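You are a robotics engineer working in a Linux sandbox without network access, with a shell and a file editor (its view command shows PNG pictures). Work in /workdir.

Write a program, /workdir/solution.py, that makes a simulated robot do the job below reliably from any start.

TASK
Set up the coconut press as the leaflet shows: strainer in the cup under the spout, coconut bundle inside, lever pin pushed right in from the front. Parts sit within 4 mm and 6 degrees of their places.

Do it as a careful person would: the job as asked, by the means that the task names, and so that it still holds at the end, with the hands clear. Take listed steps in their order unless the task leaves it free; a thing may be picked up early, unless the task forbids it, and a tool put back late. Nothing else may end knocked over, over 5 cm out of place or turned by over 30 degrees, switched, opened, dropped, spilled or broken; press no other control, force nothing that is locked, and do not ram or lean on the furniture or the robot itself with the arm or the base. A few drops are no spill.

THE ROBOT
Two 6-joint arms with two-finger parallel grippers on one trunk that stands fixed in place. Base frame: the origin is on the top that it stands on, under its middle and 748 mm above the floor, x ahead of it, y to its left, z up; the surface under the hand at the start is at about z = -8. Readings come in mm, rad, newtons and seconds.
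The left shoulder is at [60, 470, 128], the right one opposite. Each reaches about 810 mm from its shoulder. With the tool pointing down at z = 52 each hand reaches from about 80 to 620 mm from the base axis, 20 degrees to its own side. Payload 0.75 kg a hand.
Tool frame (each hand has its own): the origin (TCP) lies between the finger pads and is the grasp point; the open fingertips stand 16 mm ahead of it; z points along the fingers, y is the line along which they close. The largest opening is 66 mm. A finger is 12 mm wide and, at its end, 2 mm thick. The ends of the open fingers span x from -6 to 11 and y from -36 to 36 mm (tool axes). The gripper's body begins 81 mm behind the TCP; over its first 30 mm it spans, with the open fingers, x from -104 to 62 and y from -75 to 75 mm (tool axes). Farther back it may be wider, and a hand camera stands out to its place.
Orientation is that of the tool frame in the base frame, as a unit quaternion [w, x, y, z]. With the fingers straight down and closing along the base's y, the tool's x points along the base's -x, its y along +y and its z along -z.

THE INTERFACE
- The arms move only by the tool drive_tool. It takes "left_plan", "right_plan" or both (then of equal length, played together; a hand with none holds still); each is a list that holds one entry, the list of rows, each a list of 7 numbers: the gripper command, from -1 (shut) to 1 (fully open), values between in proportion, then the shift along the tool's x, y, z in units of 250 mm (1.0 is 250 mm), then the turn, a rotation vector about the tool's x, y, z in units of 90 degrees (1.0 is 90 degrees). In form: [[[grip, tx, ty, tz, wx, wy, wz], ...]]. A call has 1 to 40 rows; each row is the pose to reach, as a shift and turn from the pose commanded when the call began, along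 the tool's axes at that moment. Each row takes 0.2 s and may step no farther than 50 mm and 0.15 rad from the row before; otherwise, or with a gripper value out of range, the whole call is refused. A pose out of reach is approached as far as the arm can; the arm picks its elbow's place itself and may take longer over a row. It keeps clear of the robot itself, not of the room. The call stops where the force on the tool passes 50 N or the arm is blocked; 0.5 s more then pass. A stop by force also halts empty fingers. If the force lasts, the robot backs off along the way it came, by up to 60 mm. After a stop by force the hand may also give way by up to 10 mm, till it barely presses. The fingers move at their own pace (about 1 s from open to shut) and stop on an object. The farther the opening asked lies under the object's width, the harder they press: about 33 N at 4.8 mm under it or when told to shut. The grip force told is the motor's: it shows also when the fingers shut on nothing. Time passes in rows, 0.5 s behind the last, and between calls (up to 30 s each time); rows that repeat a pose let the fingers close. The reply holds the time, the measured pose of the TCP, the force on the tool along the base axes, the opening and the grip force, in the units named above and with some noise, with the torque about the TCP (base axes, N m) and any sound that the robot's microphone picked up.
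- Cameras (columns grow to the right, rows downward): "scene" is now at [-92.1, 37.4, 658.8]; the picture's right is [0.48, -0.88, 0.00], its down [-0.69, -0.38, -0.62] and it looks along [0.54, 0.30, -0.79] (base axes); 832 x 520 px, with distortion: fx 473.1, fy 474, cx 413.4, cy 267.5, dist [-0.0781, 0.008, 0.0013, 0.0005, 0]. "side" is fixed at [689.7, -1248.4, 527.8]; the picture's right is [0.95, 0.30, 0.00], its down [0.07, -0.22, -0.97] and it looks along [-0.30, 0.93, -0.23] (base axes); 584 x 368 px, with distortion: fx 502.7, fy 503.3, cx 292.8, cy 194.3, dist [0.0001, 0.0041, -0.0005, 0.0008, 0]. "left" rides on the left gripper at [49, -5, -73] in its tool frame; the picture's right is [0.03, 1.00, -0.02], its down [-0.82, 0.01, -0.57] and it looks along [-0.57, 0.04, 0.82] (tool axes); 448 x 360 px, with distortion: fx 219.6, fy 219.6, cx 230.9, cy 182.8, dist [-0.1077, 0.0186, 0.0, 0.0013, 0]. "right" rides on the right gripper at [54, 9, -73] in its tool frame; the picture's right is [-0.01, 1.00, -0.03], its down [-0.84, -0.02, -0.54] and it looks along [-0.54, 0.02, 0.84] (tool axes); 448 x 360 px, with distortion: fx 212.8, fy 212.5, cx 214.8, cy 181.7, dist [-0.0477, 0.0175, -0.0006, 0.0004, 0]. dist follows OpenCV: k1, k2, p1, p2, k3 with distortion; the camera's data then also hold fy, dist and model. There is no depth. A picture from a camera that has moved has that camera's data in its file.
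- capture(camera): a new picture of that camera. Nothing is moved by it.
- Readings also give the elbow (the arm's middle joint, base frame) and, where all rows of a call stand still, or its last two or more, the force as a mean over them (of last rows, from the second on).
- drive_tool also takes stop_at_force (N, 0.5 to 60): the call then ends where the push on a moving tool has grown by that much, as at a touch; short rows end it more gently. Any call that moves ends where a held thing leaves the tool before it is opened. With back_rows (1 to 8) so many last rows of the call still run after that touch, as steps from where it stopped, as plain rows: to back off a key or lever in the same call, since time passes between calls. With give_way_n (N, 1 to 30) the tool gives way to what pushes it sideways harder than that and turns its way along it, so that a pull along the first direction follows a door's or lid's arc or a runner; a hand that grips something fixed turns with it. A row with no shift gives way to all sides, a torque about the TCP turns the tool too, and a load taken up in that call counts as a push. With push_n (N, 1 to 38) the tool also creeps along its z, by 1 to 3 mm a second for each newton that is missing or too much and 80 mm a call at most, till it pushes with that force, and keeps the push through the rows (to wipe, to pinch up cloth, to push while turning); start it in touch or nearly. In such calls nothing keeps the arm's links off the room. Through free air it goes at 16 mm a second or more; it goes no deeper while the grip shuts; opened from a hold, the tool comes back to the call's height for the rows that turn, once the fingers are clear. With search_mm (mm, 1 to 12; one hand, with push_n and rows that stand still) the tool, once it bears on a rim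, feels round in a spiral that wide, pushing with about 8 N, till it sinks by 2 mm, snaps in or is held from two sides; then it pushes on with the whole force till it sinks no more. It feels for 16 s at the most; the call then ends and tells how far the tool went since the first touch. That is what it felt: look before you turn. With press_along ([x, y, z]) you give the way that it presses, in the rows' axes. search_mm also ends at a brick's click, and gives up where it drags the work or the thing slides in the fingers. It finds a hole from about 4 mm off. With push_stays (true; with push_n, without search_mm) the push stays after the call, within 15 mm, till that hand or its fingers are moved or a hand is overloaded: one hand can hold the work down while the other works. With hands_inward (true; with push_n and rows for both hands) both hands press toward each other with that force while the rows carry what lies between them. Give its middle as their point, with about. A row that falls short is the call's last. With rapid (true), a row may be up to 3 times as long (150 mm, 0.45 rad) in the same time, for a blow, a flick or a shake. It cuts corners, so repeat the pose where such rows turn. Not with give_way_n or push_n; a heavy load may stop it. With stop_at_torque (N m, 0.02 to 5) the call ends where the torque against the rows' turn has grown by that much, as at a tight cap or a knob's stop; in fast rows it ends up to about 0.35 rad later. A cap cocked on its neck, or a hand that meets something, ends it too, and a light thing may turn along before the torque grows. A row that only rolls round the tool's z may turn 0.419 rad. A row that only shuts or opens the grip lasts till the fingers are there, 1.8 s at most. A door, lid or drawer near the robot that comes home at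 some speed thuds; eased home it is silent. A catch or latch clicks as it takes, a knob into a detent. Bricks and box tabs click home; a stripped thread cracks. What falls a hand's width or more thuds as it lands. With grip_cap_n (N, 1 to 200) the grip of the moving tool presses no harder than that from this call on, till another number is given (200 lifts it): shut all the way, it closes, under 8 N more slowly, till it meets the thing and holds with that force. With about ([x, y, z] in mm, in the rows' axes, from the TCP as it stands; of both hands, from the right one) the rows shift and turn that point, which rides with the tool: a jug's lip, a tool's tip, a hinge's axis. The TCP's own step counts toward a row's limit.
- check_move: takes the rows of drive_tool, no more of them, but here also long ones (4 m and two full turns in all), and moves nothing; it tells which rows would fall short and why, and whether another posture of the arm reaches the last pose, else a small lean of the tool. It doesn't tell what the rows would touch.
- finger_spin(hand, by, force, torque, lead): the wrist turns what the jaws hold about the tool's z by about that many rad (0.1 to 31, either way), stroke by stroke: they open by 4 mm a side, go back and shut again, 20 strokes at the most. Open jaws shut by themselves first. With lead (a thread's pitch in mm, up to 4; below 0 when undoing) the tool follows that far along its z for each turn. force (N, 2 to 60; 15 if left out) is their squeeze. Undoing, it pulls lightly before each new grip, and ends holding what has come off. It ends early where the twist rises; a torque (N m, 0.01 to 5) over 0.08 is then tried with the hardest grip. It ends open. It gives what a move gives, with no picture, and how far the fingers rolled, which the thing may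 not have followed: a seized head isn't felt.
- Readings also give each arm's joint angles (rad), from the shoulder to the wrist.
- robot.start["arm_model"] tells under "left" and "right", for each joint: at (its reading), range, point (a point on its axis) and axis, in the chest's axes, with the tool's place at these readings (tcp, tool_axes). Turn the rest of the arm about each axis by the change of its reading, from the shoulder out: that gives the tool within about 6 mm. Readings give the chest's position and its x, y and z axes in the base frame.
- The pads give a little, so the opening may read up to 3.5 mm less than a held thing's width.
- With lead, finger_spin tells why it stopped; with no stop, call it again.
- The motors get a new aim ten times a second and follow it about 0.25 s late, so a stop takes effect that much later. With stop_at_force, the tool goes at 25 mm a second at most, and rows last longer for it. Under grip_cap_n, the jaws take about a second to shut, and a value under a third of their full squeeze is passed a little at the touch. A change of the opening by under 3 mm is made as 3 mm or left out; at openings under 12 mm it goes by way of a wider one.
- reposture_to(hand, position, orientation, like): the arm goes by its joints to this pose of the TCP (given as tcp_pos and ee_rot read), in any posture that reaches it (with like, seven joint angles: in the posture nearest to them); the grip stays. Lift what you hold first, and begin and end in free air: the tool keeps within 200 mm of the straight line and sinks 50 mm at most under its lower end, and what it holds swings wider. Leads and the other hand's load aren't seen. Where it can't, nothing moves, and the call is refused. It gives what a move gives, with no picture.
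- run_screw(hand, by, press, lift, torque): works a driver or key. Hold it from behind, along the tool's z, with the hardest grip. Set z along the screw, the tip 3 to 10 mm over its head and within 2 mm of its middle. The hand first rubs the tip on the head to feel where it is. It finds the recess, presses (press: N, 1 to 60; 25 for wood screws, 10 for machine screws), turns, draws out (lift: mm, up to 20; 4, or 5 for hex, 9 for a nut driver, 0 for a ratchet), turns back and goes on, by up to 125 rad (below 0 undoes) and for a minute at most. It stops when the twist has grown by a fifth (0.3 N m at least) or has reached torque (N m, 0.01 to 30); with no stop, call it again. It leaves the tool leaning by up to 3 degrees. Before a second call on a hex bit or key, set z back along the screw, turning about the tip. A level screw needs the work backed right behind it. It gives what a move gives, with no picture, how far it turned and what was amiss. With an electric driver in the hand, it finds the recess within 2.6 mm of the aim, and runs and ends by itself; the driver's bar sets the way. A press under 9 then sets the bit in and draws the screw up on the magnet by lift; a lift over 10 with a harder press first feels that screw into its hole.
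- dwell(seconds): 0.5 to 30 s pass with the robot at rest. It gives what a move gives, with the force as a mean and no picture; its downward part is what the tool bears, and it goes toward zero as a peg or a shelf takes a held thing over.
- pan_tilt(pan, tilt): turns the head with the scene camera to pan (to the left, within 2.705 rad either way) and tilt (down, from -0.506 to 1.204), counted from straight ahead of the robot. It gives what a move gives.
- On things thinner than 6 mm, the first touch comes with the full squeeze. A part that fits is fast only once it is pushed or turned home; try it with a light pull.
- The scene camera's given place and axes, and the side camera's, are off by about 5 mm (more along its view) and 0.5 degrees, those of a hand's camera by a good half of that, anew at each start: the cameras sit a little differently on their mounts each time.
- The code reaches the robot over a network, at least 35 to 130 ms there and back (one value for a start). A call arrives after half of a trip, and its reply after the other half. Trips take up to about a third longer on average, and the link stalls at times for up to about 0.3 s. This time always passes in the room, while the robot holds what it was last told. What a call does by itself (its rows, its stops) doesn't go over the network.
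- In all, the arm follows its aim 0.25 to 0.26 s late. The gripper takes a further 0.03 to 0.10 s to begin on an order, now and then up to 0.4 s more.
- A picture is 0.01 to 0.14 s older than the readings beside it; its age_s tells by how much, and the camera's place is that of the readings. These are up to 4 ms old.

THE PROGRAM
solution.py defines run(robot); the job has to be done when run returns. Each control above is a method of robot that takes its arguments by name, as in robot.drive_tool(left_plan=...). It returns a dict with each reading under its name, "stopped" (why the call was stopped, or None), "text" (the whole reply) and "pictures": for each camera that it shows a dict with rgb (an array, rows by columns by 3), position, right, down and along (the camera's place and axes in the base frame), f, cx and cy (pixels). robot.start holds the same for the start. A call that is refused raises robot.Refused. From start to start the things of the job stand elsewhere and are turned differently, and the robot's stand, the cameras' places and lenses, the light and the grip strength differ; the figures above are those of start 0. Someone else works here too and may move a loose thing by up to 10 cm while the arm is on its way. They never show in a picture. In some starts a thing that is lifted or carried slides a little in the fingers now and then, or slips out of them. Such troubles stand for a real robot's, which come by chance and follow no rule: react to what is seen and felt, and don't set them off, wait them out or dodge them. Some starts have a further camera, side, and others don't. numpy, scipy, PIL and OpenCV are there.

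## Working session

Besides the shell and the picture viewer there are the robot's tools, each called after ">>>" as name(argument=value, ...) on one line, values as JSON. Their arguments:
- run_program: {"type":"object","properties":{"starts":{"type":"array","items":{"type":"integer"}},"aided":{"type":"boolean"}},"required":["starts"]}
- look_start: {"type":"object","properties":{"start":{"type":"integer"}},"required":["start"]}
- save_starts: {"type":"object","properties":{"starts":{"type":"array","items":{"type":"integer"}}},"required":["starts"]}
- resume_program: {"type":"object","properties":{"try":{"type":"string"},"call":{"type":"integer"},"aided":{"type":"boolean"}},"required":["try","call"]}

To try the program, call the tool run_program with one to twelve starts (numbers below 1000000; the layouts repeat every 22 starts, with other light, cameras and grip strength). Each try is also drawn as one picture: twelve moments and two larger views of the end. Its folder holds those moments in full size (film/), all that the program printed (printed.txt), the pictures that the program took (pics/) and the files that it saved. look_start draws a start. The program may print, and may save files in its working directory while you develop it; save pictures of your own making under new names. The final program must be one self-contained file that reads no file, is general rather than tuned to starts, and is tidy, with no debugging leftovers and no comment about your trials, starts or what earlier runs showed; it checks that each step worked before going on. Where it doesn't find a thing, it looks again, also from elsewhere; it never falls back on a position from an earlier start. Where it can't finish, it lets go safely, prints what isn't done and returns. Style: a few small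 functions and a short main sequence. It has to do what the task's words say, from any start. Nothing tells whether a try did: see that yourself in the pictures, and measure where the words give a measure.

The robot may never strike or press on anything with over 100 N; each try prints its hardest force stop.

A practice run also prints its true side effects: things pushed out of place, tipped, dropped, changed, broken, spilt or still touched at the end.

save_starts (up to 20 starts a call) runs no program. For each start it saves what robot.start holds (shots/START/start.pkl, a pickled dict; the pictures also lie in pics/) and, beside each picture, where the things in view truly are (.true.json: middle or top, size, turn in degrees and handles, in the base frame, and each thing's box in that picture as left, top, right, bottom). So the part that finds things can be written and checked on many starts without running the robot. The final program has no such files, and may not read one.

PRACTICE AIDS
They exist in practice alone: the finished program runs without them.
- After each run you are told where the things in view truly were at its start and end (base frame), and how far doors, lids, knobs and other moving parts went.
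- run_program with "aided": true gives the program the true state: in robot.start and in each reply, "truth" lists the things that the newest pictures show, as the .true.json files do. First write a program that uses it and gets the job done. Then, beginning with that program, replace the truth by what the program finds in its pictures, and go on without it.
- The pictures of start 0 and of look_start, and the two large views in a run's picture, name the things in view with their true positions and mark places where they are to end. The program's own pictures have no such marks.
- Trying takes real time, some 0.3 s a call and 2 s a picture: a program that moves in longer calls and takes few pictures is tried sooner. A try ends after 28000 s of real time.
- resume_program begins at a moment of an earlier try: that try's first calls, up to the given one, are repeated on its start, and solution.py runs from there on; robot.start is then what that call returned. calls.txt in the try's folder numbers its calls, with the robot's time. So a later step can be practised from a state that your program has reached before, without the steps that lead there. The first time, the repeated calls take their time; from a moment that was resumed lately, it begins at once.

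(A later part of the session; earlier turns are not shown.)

```bash
cd /workdir; cat src/a_geometry.py src/b_things.py src/c_arm.py
```

```text
import functools
import itertools
from typing import NamedTuple

import cv2
import numpy as np
from scipy import ndimage, sparse
from scipy.sparse.csgraph import connected_components
from scipy.spatial import ConvexHull
from scipy.spatial.transform import Rotation

inv, norm = np.linalg.inv, np.linalg.norm
RANDOM = np.random.default_rng(0)
UP = np.array([0, 0, 1.0])


# ---------------------------------------------------------------- poses and solids (mm, degrees)

def shift(x=0.0, y=0.0, z=0.0):
    pose = np.eye(4)
    pose[:3, 3] = x, y, z
    return pose


def turn(x=0.0, y=0.0, z=0.0):
    """The rotation by a rotation vector."""
    pose = np.eye(4)
    pose[:3, :3] = cv2.Rodrigues(np.radians([x, y, z], dtype=float))[0]
    return pose


def turn_of(pose):
    return Rotation.from_matrix(pose[:3, :3]).as_rotvec(degrees=True)


def nudged(pose, step):
    """The pose shifted by step[:3] and turned by step[3:6], along its own axes."""
    return pose @ shift(*step[:3]) @ turn(*step[3:6])


def step_between(start, end):
    relative = inv(start) @ end
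    return np.r_[relative[:3, 3], turn_of(relative)]


def carry(pose, points):
    return np.asarray(points, float) @ pose[:3, :3].T + pose[:3, 3]


def unit(vectors):
    return vectors / (norm(vectors, axis=-1, keepdims=True) + 1e-12)


def heading(vector):
    return np.degrees(np.arctan2(vector[1], vector[0]))


def tilt_of(pose):
    return np.degrees(np.arccos(np.clip(pose[2, 2], -1, 1)))


class Lathe:
    """A solid of revolution about the z axis of `at`; its (r, z) outline runs anticlockwise."""

    def __init__(self, outline, at=np.eye(4)):
        self.at, self.back = at, inv(at)
        self.corners = np.array(outline, float)
        self.sides = np.roll(self.corners, -1, 0) - self.corners
        self.normals = unit(self.sides[:, ::-1] * [1, -1])
        (_, self.low), (self.radius, self.high) = self.corners.min(0), self.corners.max(0)
        self.bore = min(r for r, z in outline if z == self.high)
        self.floor = max([z for r, z in outline if r < self.bore], default=-np.inf)
        angles = np.radians(np.arange(0, 360, 15))
        self.hull = carry(at, [(r * np.cos(a), r * np.sin(a), z) for r, z in outline for a in angles])

    def distance(self, points):
        """Signed distance to the enclosing cylinder, less the bore that is open at its top."""
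        p = carry(self.back, points)
        r, z = np.hypot(p[..., 0], p[..., 1]), p[..., 2]
        out, over = r - self.radius, np.maximum(z - self.high, self.low - z)
        whole = np.where((out > 0) & (over > 0), np.hypot(out, over), np.maximum(out, over))
        return np.maximum(whole, np.minimum(self.bore - r, z - self.floor))

    def hides(self, points, eye):
        p = carry(self.back, points)[:, None]
        ray = carry(self.back, eye) - p
        (r, z), (dr, dz) = self.corners.T, self.sides.T + [[0], [1e-3]]
        base, slope = r * dz + (p[..., 2] - z) * dr, ray[..., 2] * dr
        a = dz ** 2 * (ray[..., :2] ** 2).sum(-1) - slope ** 2 + 1e-12
        b = dz ** 2 * (ray * p)[..., :2].sum(-1) - base * slope
        square = b * b - a * (dz ** 2 * (p[..., :2] ** 2).sum(-1) - base ** 2)
        t = (np.sqrt(np.abs(square)) * [[[1]], [[-1]]] - b) / a
        hit = p + t[..., None] * ray
        along = (np.hypot(hit[..., 0], hit[..., 1]) - r) * dr + (hit[..., 2] - z) * dz
        on_side = (along > 0) & (along < dr ** 2 + dz ** 2) & ((base + slope * t) * dz > 0)
        return ((square >= 0) & (t > 0) & (t < 1) & on_side).any((0, 2))

    def edges(self, eye, pitch):
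        """Rims and silhouettes: points, tangents and outward directions."""
        eye = carry(self.back, eye)
        rows = []
        before = np.roll(self.normals, 1, 0)
        for (r, z), side, normal, last in zip(self.corners, self.sides, self.normals, before):
            if r > 0:
                angles = np.linspace(0, 2 * np.pi, max(12, int(2 * np.pi * r / pitch)), endpoint=False)
                sight = np.c_[eye[0] * np.cos(angles) + eye[1] * np.sin(angles) - r, eye[2] - z + 0 * angles]
                shown = (normal @ last < 0.85) | ((sight @ normal) * (sight @ last) < 0)
                rows += [(a, r, z, 0, 0, 1, *unit(normal + last)) for a in angles[shown]]
            facing = (normal[0] * r + normal[1] * (z - eye[2])) / (normal[0] * norm(eye[:2]) + 1e-9)
            if normal[0] > 0 and abs(facing) < 1:
                count = int(norm(side) / pitch + 0.5)
                for sign, k in itertools.product((1, -1), range(count)):
                    angle = np.arctan2(eye[1], eye[0]) + sign * np.arccos(facing)
                    rows.append((angle, *((r, z) + side * (k + 0.5) / count), *unit(side), 0, *normal))
        a, r, z, t_r, t_z, t_round, n_r, n_z = np.reshape(rows, (-1, 8)).T
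        c, s = np.cos(a), np.sin(a)
        tangents = np.c_[t_r * c - t_round * s, t_r * s + t_round * c, t_z]
        axes = self.at[:3, :3].T
        return carry(self.at, np.c_[r * c, r * s, z]), tangents @ axes, np.c_[n_r * c, n_r * s, n_z] @ axes


class Block:
    """The convex hull of some corners."""

    def __init__(self, corners):
        self.hull = np.array(corners, float)
        shell = ConvexHull(self.hull)
        normals = shell.equations[:, :3]
        self.planes = np.unique(shell.equations.round(6), axis=0)
        self.creases = [(*self.hull[np.delete(shell.simplices[i], k)], unit(normals[i] + normals[j]))
                        for i, row in enumerate(shell.neighbors) for k, j in enumerate(row)
                        if i < j and normals[i] @ normals[j] < 0.85]

    def heights(self, points):
        return points @ self.planes[:, :3].T + self.planes[:, 3]

    def distance(self, points):
        return self.heights(points).max(-1)

    def hides(self, points, eye):
        near = self.heights(points)
        drop = near - self.heights(eye) + 1e-12
        enter = np.where(drop > 0, near / drop, 0).max(1)
        leave = np.where(drop < 0, near / drop, 1).min(1)
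        return enter < leave

    def edges(self, eye, pitch):
        rows = []
        for a, b, outward in self.creases:
            count = int(norm(b - a) / pitch)
            rows += [(a + (b - a) * (k + 0.5) / count, unit(b - a), outward) for k in range(count)]
        return np.reshape(rows, (-1, 3, 3)).transpose(1, 0, 2)


def box(xs, ys, zs):
    return Block(list(itertools.product(xs, ys, zs)))


def rod(radius, low, high, at=np.eye(4)):
    return Lathe([(0, low), (radius, low), (radius, high), (0, high)], at)


# ---------------------------------------------------------------- the press and its parts, at nominal size

def marking(radius, at):
    return Lathe([(0, 0), (radius, 0), (0, 0.05)], at)


def hexagon(radius, xs):
    return Block([(x, radius * np.cos(a), radius * np.sin(a)) for x in xs for a in np.radians(range(0, 360, 60))])


SHAPES = {
    "press": [box((-145, 140), (-59.7, 59.7), (0, 21.5)), box((82.3, 132.2), (-11.7, 11.7), (21.5, 174)),
              Lathe([(28.1, 22), (31.3, 22), (31.3, 28.2), (28.1, 28.2)], shift(-98.3)),
              Lathe([(0, 22), (41, 22), (35.7, 28), (35.7, 70), (53.1, 84.3), (53.1, 99.2), (48.9, 99.2), (48.9, 92), (0, 92)]),
              box((105, 132.2), (-11.7, 11.7), (174, 204)), box((121.2, 132.2), (-11.7, 11.7), (204, 226)),
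              *[box((82.3, 132.2), (11.7 * k, 17.7 * k), (133.7, 232.8)) for k in (1, -1)],
              *[marking(4.5, shift(100.3, 17.8 * k, 218) @ turn(x=-90 * k)) for k in (1, -1)],
              *[marking(4.3, shift(x, y, 22.2)) for x in (-132.7, 127.7) for y in (-48, 48)]],
    "cup": [Lathe([(0, 0), (26.2, 0), (29.85, 48), (27.5, 48), (23.6, 3.7), (0, 3.7)])],
    "strainer": [Lathe([(0, 0), (23.6, 0), (26, 12), (29.85, 12), (29.85, 24), (26.9, 24), (20, 2), (0, 2)])],
    "pan": [Lathe([(0, 0), (46.15, 0), (46.15, 22), (43.5, 22), (43.5, 4), (0, 4)]), rod(4, 4, 10.5),
            box((-88, -45), (-8, 8), (0, 4)), *[box((-88, -45), (7.5 * k, 9.7 * k), (0, 13)) for k in (1, -1)]],
    "disc": [Lathe([(4.7, 0), (28.75, 1), (28.75, 11), (4.7, 11.5)])],
    "sleeve": [Lathe([(30.3, 0), (32.7, 0.3), (32.7, 74.6), (30.3, 74.6)])],
    "bundle": [Lathe([(0, 0), (17, 0), (22.7, 1.5), (25.3, 3.8), (26.8, 7), (27.6, 14), (27, 24), (25.6, 31.5), (24, 34.6),
                      (21.5, 36.7), (14, 38.8), (0, 39.5)]), marking(6.1, shift(z=40.3)), marking(8.1, shift(z=40.2))],
    "plunger": [Lathe([(0, 0), (28.6, 0.7), (28.6, 19.6), (0, 19.6)]), rod(15.8, 19.6, 54.8)],
    "lever": [box((60, 210), (-11, 11), (-13.8, 13.8)), rod(8.6, -75, 60, turn(y=90)),
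              *[marking(4.6, shift(190, 11 * k) @ turn(x=-90 * k)) for k in (1, -1)]],
    "pin": [hexagon(11, (-11.3, 13)), Lathe([(0, 13), (3.3, 13), (3.3, 54), (2, 58), (0, 58)], turn(y=90))],
    "bottle": [Lathe([(0, 0), (30, 0), (30, 135), (24, 158), (13, 176), (13, 180), (15, 180), (15, 202), (0, 202)])],
}
OVERHEAD = np.array([300.0, 200, 20000])


class Thing:
    """Some solids at a pose and a size."""

    def __init__(self, solids, pose=np.eye(4), size=1.0):
        self.solids, self.pose, self.size = solids, pose, size
        self.frame = pose @ np.diag([size, size, size, 1])
        self.back = inv(self.frame)
        self.hull = carry(self.frame, np.vstack([solid.hull for solid in solids]))

    @property
    def place(self):
        return self.pose[:3, 3]

    def wires(self):
        """Close points along all of its edges."""
        eye = carry(self.back, OVERHEAD)
        return np.vstack([self.hull, *[carry(self.frame, solid.edges(eye, 5)[0]) for solid in self.solids]])

    def at(self, pose, growth=0.0):
        return Thing(self.solids, pose, self.size * (1 + growth))

    def distance(self, points):
        local = carry(self.back, points)
        return self.size * np.min([solid.distance(local) for solid in self.solids], 0)

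    def hides(self, points, eye):
        return ~unhidden(carry(self.back, points), carry(self.back, eye), self.solids)

    def edges(self, eye, pitch):
        """The edges that the thing doesn't hide itself."""
        eye = carry(self.back, eye)
        points, tangents, outward = np.concatenate([solid.edges(eye, pitch) for solid in self.solids], 1)
        seen = unhidden(points + 0.3 * outward, eye, self.solids)
        return carry(self.frame, points[seen]), *np.array([tangents[seen], outward[seen]]) @ self.pose[:3, :3].T


# ---------------------------------------------------------------- the arms' kinematics

SHOULDERS = {"left": np.array([60.0, 470, 128]), "right": np.array([60.0, -470, 128])}
UPPER_ARM, FOREARM, WRIST_TO_TCP, CRANK = 305.94, 300.0, 200.0, 11.31
JOINT_RANGE = np.array([[-170, -98, 36, -100, 18, -164], [170, 66, 172, 100, 121, 164]])
JOINT_SIGNS = {"left": np.array([-1, 1, 1, -1, 1, -1]), "right": np.ones(6)}


def pointing(yaw, pitch=0.0, roll=0.0):
    """Fingers down, the camera facing along `yaw`; with `pitch` the fingertips lean that way too."""
    return turn(z=yaw) @ turn(x=roll) @ turn(y=180 - pitch)


def links(side, joints):
    """The frames of the upper arm, the forearm and the tool, each with z along it."""
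    waist, shoulder, elbow, roll, pitch, spin = joints
    upper = shift(*SHOULDERS[side]) @ turn(z=waist) @ turn(y=shoulder + CRANK)
    fore = upper @ shift(z=UPPER_ARM) @ turn(y=elbow - CRANK)
    return upper, fore, fore @ shift(z=FOREARM) @ turn(z=roll) @ turn(y=pitch) @ turn(z=spin) @ shift(z=WRIST_TO_TCP)


def joints_for(side, tool):
    """The joint angles for a tool pose; the arm is stretched straight if that is too far."""
    wrist = tool[:3, 3] - WRIST_TO_TCP * tool[:3, 2] - SHOULDERS[side]
    bend = np.arccos(np.clip((wrist @ wrist - UPPER_ARM ** 2 - FOREARM ** 2) / (2 * UPPER_ARM * FOREARM), -1, 1))
    lean = heading([wrist[2], norm(wrist[:2])]) - heading([UPPER_ARM + FOREARM * np.cos(bend), FOREARM * np.sin(bend)])
    waist, bend = heading(wrist), np.degrees(bend)
    m = (turn(z=waist) @ turn(y=lean + bend)).T @ tool
    return np.array([waist, lean - CRANK, bend + CRANK, heading(m[:, 2]), tilt_of(m), heading([-m[2, 0], m[2, 1]])])


def sag(joints):
    """How far the joints give under the arm's weight."""
    upper, fore = np.sin(np.radians([joints[1] + CRANK, joints[1] + joints[2]]))
    return np.array([0, 0.7 * upper + 0.55 * fore, 0.3 * fore, 0, 0, 0])


def play(joints):
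    """How far the joints trail their aim for friction."""
    return np.array([0.12, 0.1 + 0.6 * abs(sag(joints)[1]), 0.38, 0.15, 0.15, 0.12])


def finger(sections):
    return Block([(x, y, z) for z, xs, ys in sections for x in xs for y in ys])


FINGERTIP = finger([(16, (-1.5, 8.4), (0, 1)), (-14, (-11.8, 14.1), (2.8, 15.7))])
FINGER = finger([(16.5, (-3, 10), (-0.5, 2.5)), (-47, (-31, 32), (5, 28)), (-62, (-31, 32), (6, 30))])
PAD = np.array([3.5, 0, 11])
PALM = [box((-33, 33), (-75, 75), (-103, -64)), box((-27, 27), (-24, 24), (-140, -103)),
        box((-104, -52), (-23, 23), (-150, -96)), box((-60, -27), (-12, 12), (-145, -110)),
        box((33, 68), (-18, 18), (-95, -66))]
ARM = [(0, 40, 0, UPPER_ARM), (1, 25, 0, 150), (1, 48, 150, FOREARM + 10), (2, 42, -WRIST_TO_TCP, -150)]


def fingers(tool, width, shape=FINGER):
    return [Block(carry(tool, (shape.hull + [0, width / 2, 0]) * [1, sign, 1])) for sign in (1, -1)]


def arm_solids(frames):
    return [Thing(PALM, frames[2])] + [rod(*measures, frames[k]) for k, *measures in ARM]
```

```bash
cd /workdir; cat src/d_views.py src/e_fit.py src/f_find.py
```

```text
# ---------------------------------------------------------------- pictures

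class View:
    """One picture, with the pose that the robot tells for it and the calibrated pose."""

    def __init__(self, camera, picture, joints):
        self.camera, self.joints = camera, joints
        self.rgb = np.asarray(picture["rgb"])
        self.image = cv2.GaussianBlur(self.rgb.astype(np.float32), (0, 0), 0.6)
        self.focal = np.array([picture["f"], picture.get("fy", picture["f"])])
        self.centre = np.array([picture["cx"], picture["cy"]])
        self.distortion = np.array(picture.get("dist", np.zeros(5)), float)
        self.told = shift(*picture["position"])
        self.told[:3, :3] = Rotation.from_matrix(np.c_[picture["right"], picture["down"], picture["along"]]).as_matrix()
        self.pose = self.told
        self.robot_solids = []

    @property
    def eye(self):
        return self.pose[:3, 3]

    def project(self, points):
        """Pixels of points, and whether they lie within the picture."""
        local = (points - self.eye) @ self.pose[:3, :3]
        depth = np.maximum(local[..., 2], 1)
        x, y = np.clip(local[..., 0] / depth, -2, 2), np.clip(local[..., 1] / depth, -2, 2)
        k1, k2, p1, p2, k3 = self.distortion
        rr = x * x + y * y
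        gain = 1 + rr * (k1 + rr * (k2 + rr * k3)) + 2 * (p1 * y + p2 * x)
        pixels = np.stack([x * gain + p2 * rr, y * gain + p1 * rr], -1) * self.focal + self.centre
        framed = ((pixels > 2) & (pixels < np.array(self.rgb.shape[1::-1]) - 3)).all(-1)
        return pixels, framed & (depth > 1) & (rr < 2.5)

    def sees(self, points, others=()):
        seen = self.project(points)[1]
        seen[seen] = unhidden(points[seen], self.eye, [*self.robot_solids, *others])
        return seen

    def sample(self, pixels, method=cv2.INTER_CUBIC):
        return cv2.remap(self.image, pixels.astype(np.float32), None, method, borderMode=cv2.BORDER_REPLICATE)

    def features(self):
        """SIFT features off the robot: their rays in the camera's axes, and their descriptors."""
        sift = cv2.SIFT_create(1500, contrastThreshold=0.008, enable_precise_upscale=True)
        keys, descriptors = sift.detectAndCompute(cv2.cvtColor(self.rgb, cv2.COLOR_RGB2GRAY), None)
        if not keys:
            return np.zeros((0, 3)), np.zeros((0, 128), np.float32)
        flat = (np.array([[key.pt] for key in keys]) - self.centre) / self.focal
        flat = cv2.undistortPointsIter(flat, np.eye(3), self.distortion, None, None, (3, 30, 1e-6))
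        rays = np.c_[flat[:, 0], np.ones(len(keys))]
        far = carry(self.pose, rays * (700 if self.camera == "scene" else 120))
        keep = self.sees(far)
        return rays[keep], np.sqrt(descriptors / descriptors.sum(1, keepdims=True))[keep]


def unhidden(points, eye, solids):
    free = np.ones(len(points), bool)
    rays = unit(points - eye)
    for solid in solids:
        middle = solid.hull.mean(0)
        near = free & (norm(np.cross(middle - eye, rays), axis=1) < norm(solid.hull - middle, axis=1).max())
        if near.any():
            free[near] = ~solid.hides(points[near], eye)
    return free


class Calibration:
    """The errors of the camera mounts, joints and arm bases, by bundle adjustment over some pictures."""

    FIRST = {"left": 0, "right": 15, "scene": 30}
    SPREAD = np.r_[np.tile(np.r_[[3] * 3, [0.3] * 3, 1.5, 1, 1, [3] * 3, 5, 5, 2], 2), 6, 6, 8, [0.5] * 12, 1000]

    def __init__(self):
        self.values, self.mounts = np.zeros(len(self.SPREAD)), {}
        self.views, self.features, self.pairs, self.points = [], [], [], np.zeros((0, 3))

    @property
    def table(self):
        return self.values[-1]

    def errors(self, camera, change=0.0):
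        """Those of the mount, the joints and the base."""
        return np.split(self.values[self.FIRST[camera]:][:15] + change, [6, 12])

    def correct(self, view, change=0.0):
        mount, offsets, base = self.errors(view.camera, change)
        if view.joints is None:
            return nudged(view.told, mount)
        told = self.mounts.setdefault(view.camera, inv(links(view.camera, view.joints)[2]) @ view.told)
        return shift(*base) @ links(view.camera, view.joints + offsets)[2] @ nudged(told, mount)

    def add(self, view):
        """Matches a picture's features with those of the earlier pictures."""
        rays, descriptors = view.features()
        firsts = np.cumsum([0] + [len(r) for r, _ in self.features])
        for other, (other_rays, other_descriptors), first in zip(self.views, self.features, firsts):
            if min(len(rays), len(other_rays)) < 20 or norm(view.eye - other.eye) < 15:
                continue
            unlike = 1 - descriptors @ other_descriptors.T
            best, two = unlike.argmin(1), np.partition(unlike, 1, axis=1)
            planes = np.cross(unit(rays) @ view.pose[:3, :3].T, unit(other_rays[best]) @ other.pose[:3, :3].T)
            mine = np.flatnonzero((two[:, 0] < 0.6 * two[:, 1]) & (unlike.argmin(0)[best] == np.arange(len(best)))
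                                  & (abs(planes @ unit(view.eye - other.eye)) < 0.25))
            if len(mine) >= 12:
                agree = cv2.findEssentialMat(rays[mine, :2], other_rays[best[mine], :2], np.eye(3), threshold=0.005)[1]
                if agree is not None and agree.sum() >= 12:
                    mine = mine[agree.ravel() > 0]
                    self.pairs += list(zip(firsts[-1] + mine, first + best[mine]))
        self.views.append(view)
        self.features.append((rays, descriptors))

    def tracks(self):
        """For each sighting of a feature seen thrice: its view, its point and its ray."""
        rays = np.vstack([r for r, _ in self.features])
        views = np.repeat(np.arange(len(self.views)), [len(r) for r, _ in self.features])
        graph = sparse.coo_matrix((np.ones(len(self.pairs)), tuple(np.transpose(self.pairs))), (len(rays),) * 2)
        labels = connected_components(graph, directed=False)[1]
        sightings = np.bincount(labels)
        distinct = np.bincount(np.unique(np.c_[labels, views], axis=0)[:, 0])
        keep = ((sightings >= 3) & (sightings == distinct))[labels]
        return views[keep], np.unique(labels[keep], return_inverse=True)[1], rays[keep]

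    def solve(self, tolerances):
        """One Gauss-Newton step for each tolerance (pixels); returns the median error."""
        which, point, rays = self.tracks()
        per_point = sparse.csr_matrix((np.ones(len(point)), (point, np.arange(len(point)))))
        focal = np.array([view.focal[0] for view in self.views])[which]

        def total(blocks):
            return (per_point @ blocks.reshape(len(point), -1)).reshape(-1, *blocks.shape[1:])

        weight = np.ones(len(point))
        for tolerance in tolerances:
            poses = np.array([view.pose for view in self.views])[which]
            axes, eyes = poses[:, :3, :3], poses[:, :3, 3]
            lines = axes @ unit(rays)[..., None]
            across = (np.eye(3) - lines * lines.mT) * weight[:, None, None]
            across += 1e-7 * np.eye(3) * weight[:, None, None]
            points = np.linalg.solve(total(across), total(across @ eyes[..., None]))[..., 0]
            local = ((points[point] - eyes)[:, None] @ axes)[:, 0]
            depth = np.maximum(local[:, 2], 30)
            error = (local[:, :2] / depth[:, None] - rays[:, :2]) * focal[:, None]
            trust = (local[:, 2] > 60) / (1 + (norm(error, axis=1) / tolerance) ** 2) / tolerance ** 2 + 1e-9
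            weight = trust * (focal / depth) ** 2
            lens = (np.eye(2, 3) - rays[:, :2, None] * [0, 0, 1]) * np.sqrt(weight)[:, None, None]
            by_values = np.concatenate([-lens, np.cross(lens, local[:, None])], 2) @ self.slopes()[which]
            by_point = lens @ axes.mT
            error = (error * np.sqrt(trust)[:, None])[..., None]
            self.step(points, by_values, error, total(by_point.mT @ by_point), total(by_point.mT @ by_values),
                      total(by_point.mT @ error), tolerance)
        miss = norm(error[..., 0], axis=1) / np.sqrt(trust)
        sure = np.linalg.eigvalsh(total(by_point.mT @ by_point))[:, 0] > 0.03
        self.points = points[sure & (per_point @ (miss > 1.2) == 0)]
        return np.median(miss)

    def slopes(self):
        """How each view's pose changes with the values (mm and radians, in its own axes)."""
        slopes = np.zeros((len(self.views), 6, len(self.values)))
        for slope, view in zip(slopes, self.views):
            for k, change in enumerate(np.eye(15) * 0.01, self.FIRST[view.camera]):
                slope[:, k] = step_between(view.pose, self.correct(view, change)) * 100
        slopes[:, 3:] *= np.pi / 180
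        return slopes

    def step(self, points, by_values, error, point_point, point_values, point_error, tolerance):
        """Eliminates the points from the normal equations; those near the table's top are held level."""
        heights = points[abs(points[:, 2] + 5) < 30, 2]
        if tolerance >= 1 and len(heights):
            self.values[-1] = np.median(heights)
        above = points[:, 2] - self.table
        level = (tolerance <= 1) * (abs(above) < 4) / (1 + above ** 2)
        point_point[:, 2, 2] += level
        point_values[:, 2, -1] -= level
        point_error[:, 2, 0] += level * above
        flat = by_values.reshape(-1, len(self.values))
        matrix = flat.T @ flat + np.diag(self.SPREAD ** -2.0)
        vector = flat.T @ error.ravel() + self.values / self.SPREAD ** 2
        matrix[-1, -1] += level.sum()
        vector[-1] -= level @ above
        share = point_values.mT @ inv(point_point + 1e-7 * np.eye(3))
        self.values -= np.linalg.solve(matrix - (share @ point_values).sum(0), vector - (share @ point_error).sum(0)[:, 0])
        for view in self.views:
            view.pose = self.correct(view)


# ---------------------------------------------------------------- fitting a thing's edges to pictures

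OFFSETS = np.arange(-160, 161) * 0.25


def edge_evidence(view, thing, others, pivot, reach, most):
    """For each visible edge point: where the picture has edges across it, and how it moves with the pose."""
    pitch = norm(thing.hull.mean(0) - view.eye) / view.focal[0] * 3
    points, tangents, _ = thing.edges(view.eye, max(pitch, min(np.ptp(thing.hull, axis=0).max(), reach) / 60))
    seen = RANDOM.permutation(np.flatnonzero(view.sees(points, others) & (norm(points - pivot[:3, 3], axis=1) < reach)))[:most]
    if len(seen) < 5:
        return np.zeros((0, len(OFFSETS)), np.float32), np.zeros((0, 7))
    points, tangents = points[seen], tangents[seen]
    pixels = view.project(points)[0]
    along = unit(view.project(points + 0.1 * tangents)[0] - pixels)
    across = along[:, ::-1] * [1, -1]
    by_shift = np.stack([((view.project(points + 0.1 * axis)[0] - pixels) * across).sum(1) * 10 for axis in pivot[:3, :3].T], 1)
    arms = carry(inv(pivot), points)
    slopes = np.c_[by_shift, np.radians(np.cross(arms, by_shift)), (arms * by_shift).sum(1)]
    line = pixels[:, None] + OFFSETS[:, None] * across[:, None]
    before, middle, after = (view.sample(line + k * along[:, None]) for k in (-1.2, 0, 1.2))
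    rise = norm(ndimage.correlate1d(before + middle + after, [-1, -1, 0, 0, 0, 1, 1], 1), axis=2) / 7.5
    clean = np.maximum(rise - 0.5 * norm(after - before, axis=2) - 1, 0)
    return (rise == ndimage.maximum_filter1d(rise, 7, 1)) * clean / (clean + 4), slopes


def fit(thing, views, spread, others=(), pivot=None, reach=np.inf):
    """The thing moved onto its edges, and the share of them that the pictures confirm.

    `spread` tells how far it may be off: along and about the axes of `pivot`, and in relative size.
    Only the edges within `reach` of the pivot count.
    """
    spread = np.r_[spread, np.zeros(7 - len(spread))] + 1e-9
    pivot = thing.pose if pivot is None else pivot
    total, width, support = np.zeros(7), spread, 0.0
    for _ in range(3):
        evidence = [edge_evidence(view, thing, others, pivot, reach, 5000 // len(views)) for view in views]
        peaks, slopes = map(np.vstack, zip(*evidence))
        if len(peaks) < 12:
            return thing, 0.0
        step, rows = np.zeros(7), np.arange(len(peaks), dtype=np.float32)
        trials = RANDOM.normal(size=(500, 7)) * width
        for _ in range(7):
            blur = np.clip(0.4 * (trials @ slopes[::5].T).std(0).mean(), 0.6, 2.5)
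            ridge = cv2.GaussianBlur(peaks, (0, 1), 4 * blur) * 10 * blur
            columns = ((trials @ slopes.T - OFFSETS[0]) * 4).astype(np.float32)
            shares = cv2.remap(np.minimum(ridge, 1).astype(np.float32), columns, rows + 0 * columns, cv2.INTER_LINEAR).mean(1)
            best = np.argsort(0.004 * (((total + trials) / spread) ** 2).sum(1) - shares)[:25]
            step, support = trials[best[:10]].mean(0), shares[best[0]]
            mixes = RANDOM.normal(size=(225, 25)) / 4.5
            trials = np.vstack([trials[best], step + mixes @ (trials[best] - step)])
        moved = nudged(pivot, step)
        thing, pivot = thing.at(moved @ inv(pivot) @ thing.pose, step[6]), moved
        total, width = total + step, width * 0.4
    return thing, support


def track(thing, views, spread, others, pivot=None):
    """A fit near the expected pose, unless the pictures clearly show the thing farther off."""
    near, far = (fit(thing, views, np.multiply(spread, factor), others, pivot) for factor in (1, 3))
    return far if far[1] > near[1] + 0.05 else near


# ---------------------------------------------------------------- finding things

# Log red/green, log blue/green and log green, less those of the table; the radius and height of that patch.
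TINTS = {"press": (0.3, -0.05, -0.55, 30, 92), "cup": (-0.06, 0.15, -0.04, 24, 44), "strainer": (-0.53, -0.08, -0.2, 24, 22),
         "pan": (-0.08, 0.22, 0.1, 35, 15), "disc": (0.14, -0.5, 0.1, 22, 12), "sleeve": (-0.03, 0.07, -0.9, 24, 75),
         "bundle": (-0.04, 0.18, 0.36, 19, 32), "plunger": (0.15, -0.3, -0.35, 15, 20), "lever": (0.65, 0, -0.42, 5, 0),
         "pin": (0.15, -0.85, -0.23, 7, 0), "bottle": (0.3, 0.8, -0.9, 10, 191)}
TINT_SPREAD = np.float32([0.2, 0.45, 0.45])
CELL, LAYER, LAYERS, GRAIN = 2.0, 5.0, 56, np.float32(0.018)


def tint_of(rgb):
    return np.log(np.maximum(rgb, 0) + 8) @ np.array([[1, 0, 0], [-1, -1, 1], [0, 1, 0]], np.float32)


class Relief:
    """How high some things stand over the cells of an area of the table."""

    def __init__(self, things, table, area):
        self.table, self.corner, self.counts = table, area[0], 5 * ((area[1] - area[0]) / CELL // 5).astype(int)
        self.cells = np.arange(self.counts.prod())
        self.places = np.c_[np.transpose(np.unravel_index(self.cells, self.counts)) * CELL + self.corner, table + 0 * self.cells]
        self.heights = np.zeros(len(self.cells), np.float32)
        for thing in things:
            self.add(thing)

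    def add(self, thing):
        for piece in (Thing([solid], thing.pose, thing.size) for solid in thing.solids):
            low, high = piece.hull.min(0), piece.hull.max(0)
            under = np.flatnonzero(((self.places > low - 1) & (self.places < high + 1))[:, :2].all(1))
            for height in np.linspace(low[2], high[2], 16) - self.table:
                covered = under[piece.distance(self.places[under] + height * UP) < 0.7]
                self.heights[covered] = np.maximum(self.heights[covered], height)

    def steps(self, offsets):
        return np.round(offsets[..., :2] / CELL).astype(int) @ [self.counts[1], 1]

    def under(self, points):
        return self.heights.take(self.steps(points[:, :2] - self.corner), mode="clip")

    def rests(self, cells, points):
        """How high the origin of some points is, over each cell, when they are let down onto the relief."""
        return np.max([self.heights.take(cells + self.steps(point), mode="clip") - np.float32(point[2]) for point in points], 0)


class Sweep:
    """Pictures laid onto level layers over the table: what lies in such a layer agrees between them."""

    def __init__(self, views, table_tints, relief, steep):
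        """Nothing can lie where the relief `steep` rises."""
        self.views, self.table_tints, self.relief, self.open, self.laid = views, table_tints, relief, steep.heights < 25, set()
        self.edges, self.tints = (np.zeros((LAYERS, len(relief.cells), depth), np.int8) for depth in (6, 4))

    def lay(self, layer):
        """The mean and the faintest tint, and the mean edge direction (at twice its angle) times the powers of the rays' slant."""
        counts, edges, tints, faintest, seen_by = self.relief.counts, 0, 0, 2, np.float32(0.01)
        grid = self.relief.places.reshape(*counts, 3)[2::5, 2::5] + layer * LAYER * UP
        for view in self.views:
            rays = view.eye - grid
            maps = view.project(grid)[0], rays[..., :2] / np.maximum(rays[..., 2:], 1), view.sees(grid.reshape(-1, 3))
            pixels, slant, seen = (cv2.resize(np.float32(m).reshape(*grid.shape[:2], -1), counts[::-1]) for m in maps)
            laid, slant = view.sample(pixels, cv2.INTER_LINEAR), slant[..., 0] - 1j * slant[..., 1]
            seen = (seen > 0.9) & (abs(slant) < 2.5)
            edge = ((cv2.Sobel(laid, -1, 0, 1) + 1j * cv2.Sobel(laid, -1, 1, 0)) ** 2) @ np.ones(3, np.float32)
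            edge *= seen / (abs(edge) + 2500)
            edges, seen_by = edges + np.dstack([edge, edge * slant, edge * slant ** 2]), seen_by + seen[..., None]
            tint = cv2.blur(tint_of(laid) - self.table_tints[view.camera], (5, 5))
            tints = tints + seen[..., None] * tint
            faintest = np.minimum(faintest, np.where(seen, norm(tint / TINT_SPREAD, axis=2), 2))
        tints = np.dstack([tints / seen_by, faintest[..., None] * (seen_by > 2.5)])
        for field, mean in ((self.edges, np.complex64(edges / (seen_by + 0.7)).view(np.float32)), (self.tints, tints)):
            field[layer] = np.clip(np.round(mean / GRAIN), -127, 127).reshape(field.shape[1:])
        self.laid.add(layer)

    def read(self, field, cells, heights):
        layers = np.clip(np.round(heights / LAYER), 0, LAYERS - 1).astype(int)
        for layer in set(range(layers.min(), layers.max() + 1)) - self.laid:
            self.lay(layer)
        return field.reshape(-1, field.shape[2]).take(cells + layers * field.shape[1], 0, mode="clip") * GRAIN

    def agreement(self, cells, heights, points, tangents):
        """How well some edges match, with their origin at these heights over the cells."""
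        total, chosen = np.zeros(len(cells)), RANDOM.permutation(len(points))[:60]
        for point, (x, y, z) in zip(points[chosen], tangents[chosen]):
            powers = np.complex64([(x - 1j * y) ** 2, -2 * z * (x - 1j * y), z ** 2]).conj().view(np.float32)
            edges = self.read(self.edges, cells + self.relief.steps(point), heights + point[2])
            total -= np.maximum(np.einsum("ij,j", edges, powers), -0.6)
        return total / max(len(chosen), 1)

    def likeness(self, name, height, upright=True):
        """For each cell, how nearly the tint at this height is that of the thing; tumbled, it catches any light."""
        *tint, radius, _ = TINTS[name]
        layer = self.read(self.tints, self.relief.cells, np.array(height)).reshape(*self.relief.counts, 4)
        patches = cv2.blur(layer, (radius, radius)).reshape(-1, 4)
        unlike = (patches[:, :3] - tint) / TINT_SPREAD * [1, 1, 1 if upright else 0.2]
        return 0.3 / (1 + (unlike ** 2).sum(1)) * (1 if upright else np.minimum(patches[:, 3] / 0.5, 1))

    def standing(self, name, size):
        """Guesses at where a thing stands upright on the bare table."""
        thing = Thing(SHAPES[name], size=size)
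        thing = thing.at(shift(z=-thing.hull[:, 2].min()))
        points, tangents, _ = thing.edges(OVERHEAD, 4)
        level = abs(tangents[:, 2]) < 0.3
        rings = level & (abs((points * tangents).sum(1)) < 0.01) & (name not in ("lever", "pin"))
        cells = self.relief.cells[self.relief.heights < 5]
        likeness = self.likeness(name, carry(thing.frame, TINTS[name][-1] * UP)[2])[cells]
        roundness = self.agreement(cells, 0, points[rings], tangents[rings])
        best = np.argsort(-likeness - roundness)[:3000]
        cells, likeness, scores, yaws = cells[best], likeness[best], roundness[best], np.zeros(len(best))
        points, tangents = points[level & ~rings], tangents[level & ~rings]
        if len(points) > 10:
            yaws = np.arange(0, 360, 250 / norm(points[:, :2], axis=1).max())
            turned = np.array([self.agreement(cells, 0, *carry(turn(z=yaw), [points, tangents])) for yaw in yaws])
            scores, yaws = (scores + turned.max(0)) / (1 + rings.any()), yaws[turned.argmax(0)]
        places = self.relief.places[cells]
        return [Guess(thing.at(shift(*places[k]) @ turn(z=yaws[k]) @ thing.pose), scores[k], likeness[k])
                for k in peaks(scores + likeness, places, 4)]

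    def tumbled(self, name, size, last):
        """Guesses at where a thing has come to lie, any way up and on anything, since it was `last` seen."""
        relief, heights = self.relief, np.arange(0, LAYER * LAYERS, 10)
        cells = relief.cells.reshape(relief.counts)[::2, ::2].ravel()
        likeness = np.array([(self.likeness(name, height, False) * self.open)[cells] for height in heights])
        likeness /= 1 + (norm((relief.places[cells] - last.place)[:, :2], axis=1) / 300) ** 2
        above = heights[:, None] - relief.heights[cells]
        best = np.argsort(-(likeness * ((above > 0) & (above < 50))).max(0))[:300 if TINTS[name][3] < 10 else 3000]
        cells, likeness, guesses = cells[best], likeness[:, best], []
        for stance in stances(name, heading(last.pose[:, 0])):
            thing = Thing(SHAPES[name], stance @ shift(z=-0.55 * TINTS[name][-1]), size)
            rests = relief.rests(cells, thing.wires[::len(thing.wires) // 120 + 1])
            scores = self.agreement(cells, rests, *thing.edges(OVERHEAD, 5)[:2])
            like = likeness[np.clip(rests / 10 + 0.5, 0, len(heights) - 1).astype(int), np.arange(len(cells))]
            for k in peaks(scores + like, relief.places[cells], 3):
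                guesses.append(Guess(thing.at(shift(*relief.places[cells[k]] + rests[k] * UP) @ thing.pose), scores[k], like[k]))
        marks = np.array([carry(guess.thing.pose, 30 * np.eye(3)).ravel() for guess in guesses])
        return [guesses[k] for k in peaks(np.array([guess.merit for guess in guesses]), marks, 40)]


class Guess(NamedTuple):
    thing: Thing
    support: float
    likeness: float

    @property
    def merit(self):
        return self.support + self.likeness


NOTHING = Guess(None, 0, 0)


def peaks(scores, places, count):
    """Which are the best scores that lie apart from each other."""
    for _ in range(count):
        yield scores.argmax()
        scores = np.where(norm(places - places[scores.argmax()], axis=1) < 25, -1, scores)


def stances(name, yaw):
    """The ways that a part may be turned after a fall."""
    def leans(tilts):
        return [turn(z=way) @ turn(y=tilt) @ turn(z=-way) for tilt in tilts
                for way in np.linspace(0, 360, 1 + int(36 * np.sin(np.radians(tilt))), endpoint=False)]

    if name == "lever":
        yaws, tilts = range(-30, 31, 3), [turn(y=k * (2.5 + 0.7 * abs(k))) @ turn(x=roll) for k in range(-7, 8) for roll in (0, 90)]
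    elif name == "pin":
        yaws, tilts = range(0, 360, 10), [turn(y=pitch) for pitch in (0, 10, -10, 22, -22, 36, -36, -90)]
    elif name == "pan":
        yaws, tilts = range(-45, 46, 15), leans((0, 10, 20, 30, 40, 50, 180))
    else:
        yaws, tilts = [0], leans(range(0, 91 if name in ("disc", "sleeve") else 181, 10))
    return [turn(z=yaw + change) @ tilt for change in yaws for tilt in tilts]
```

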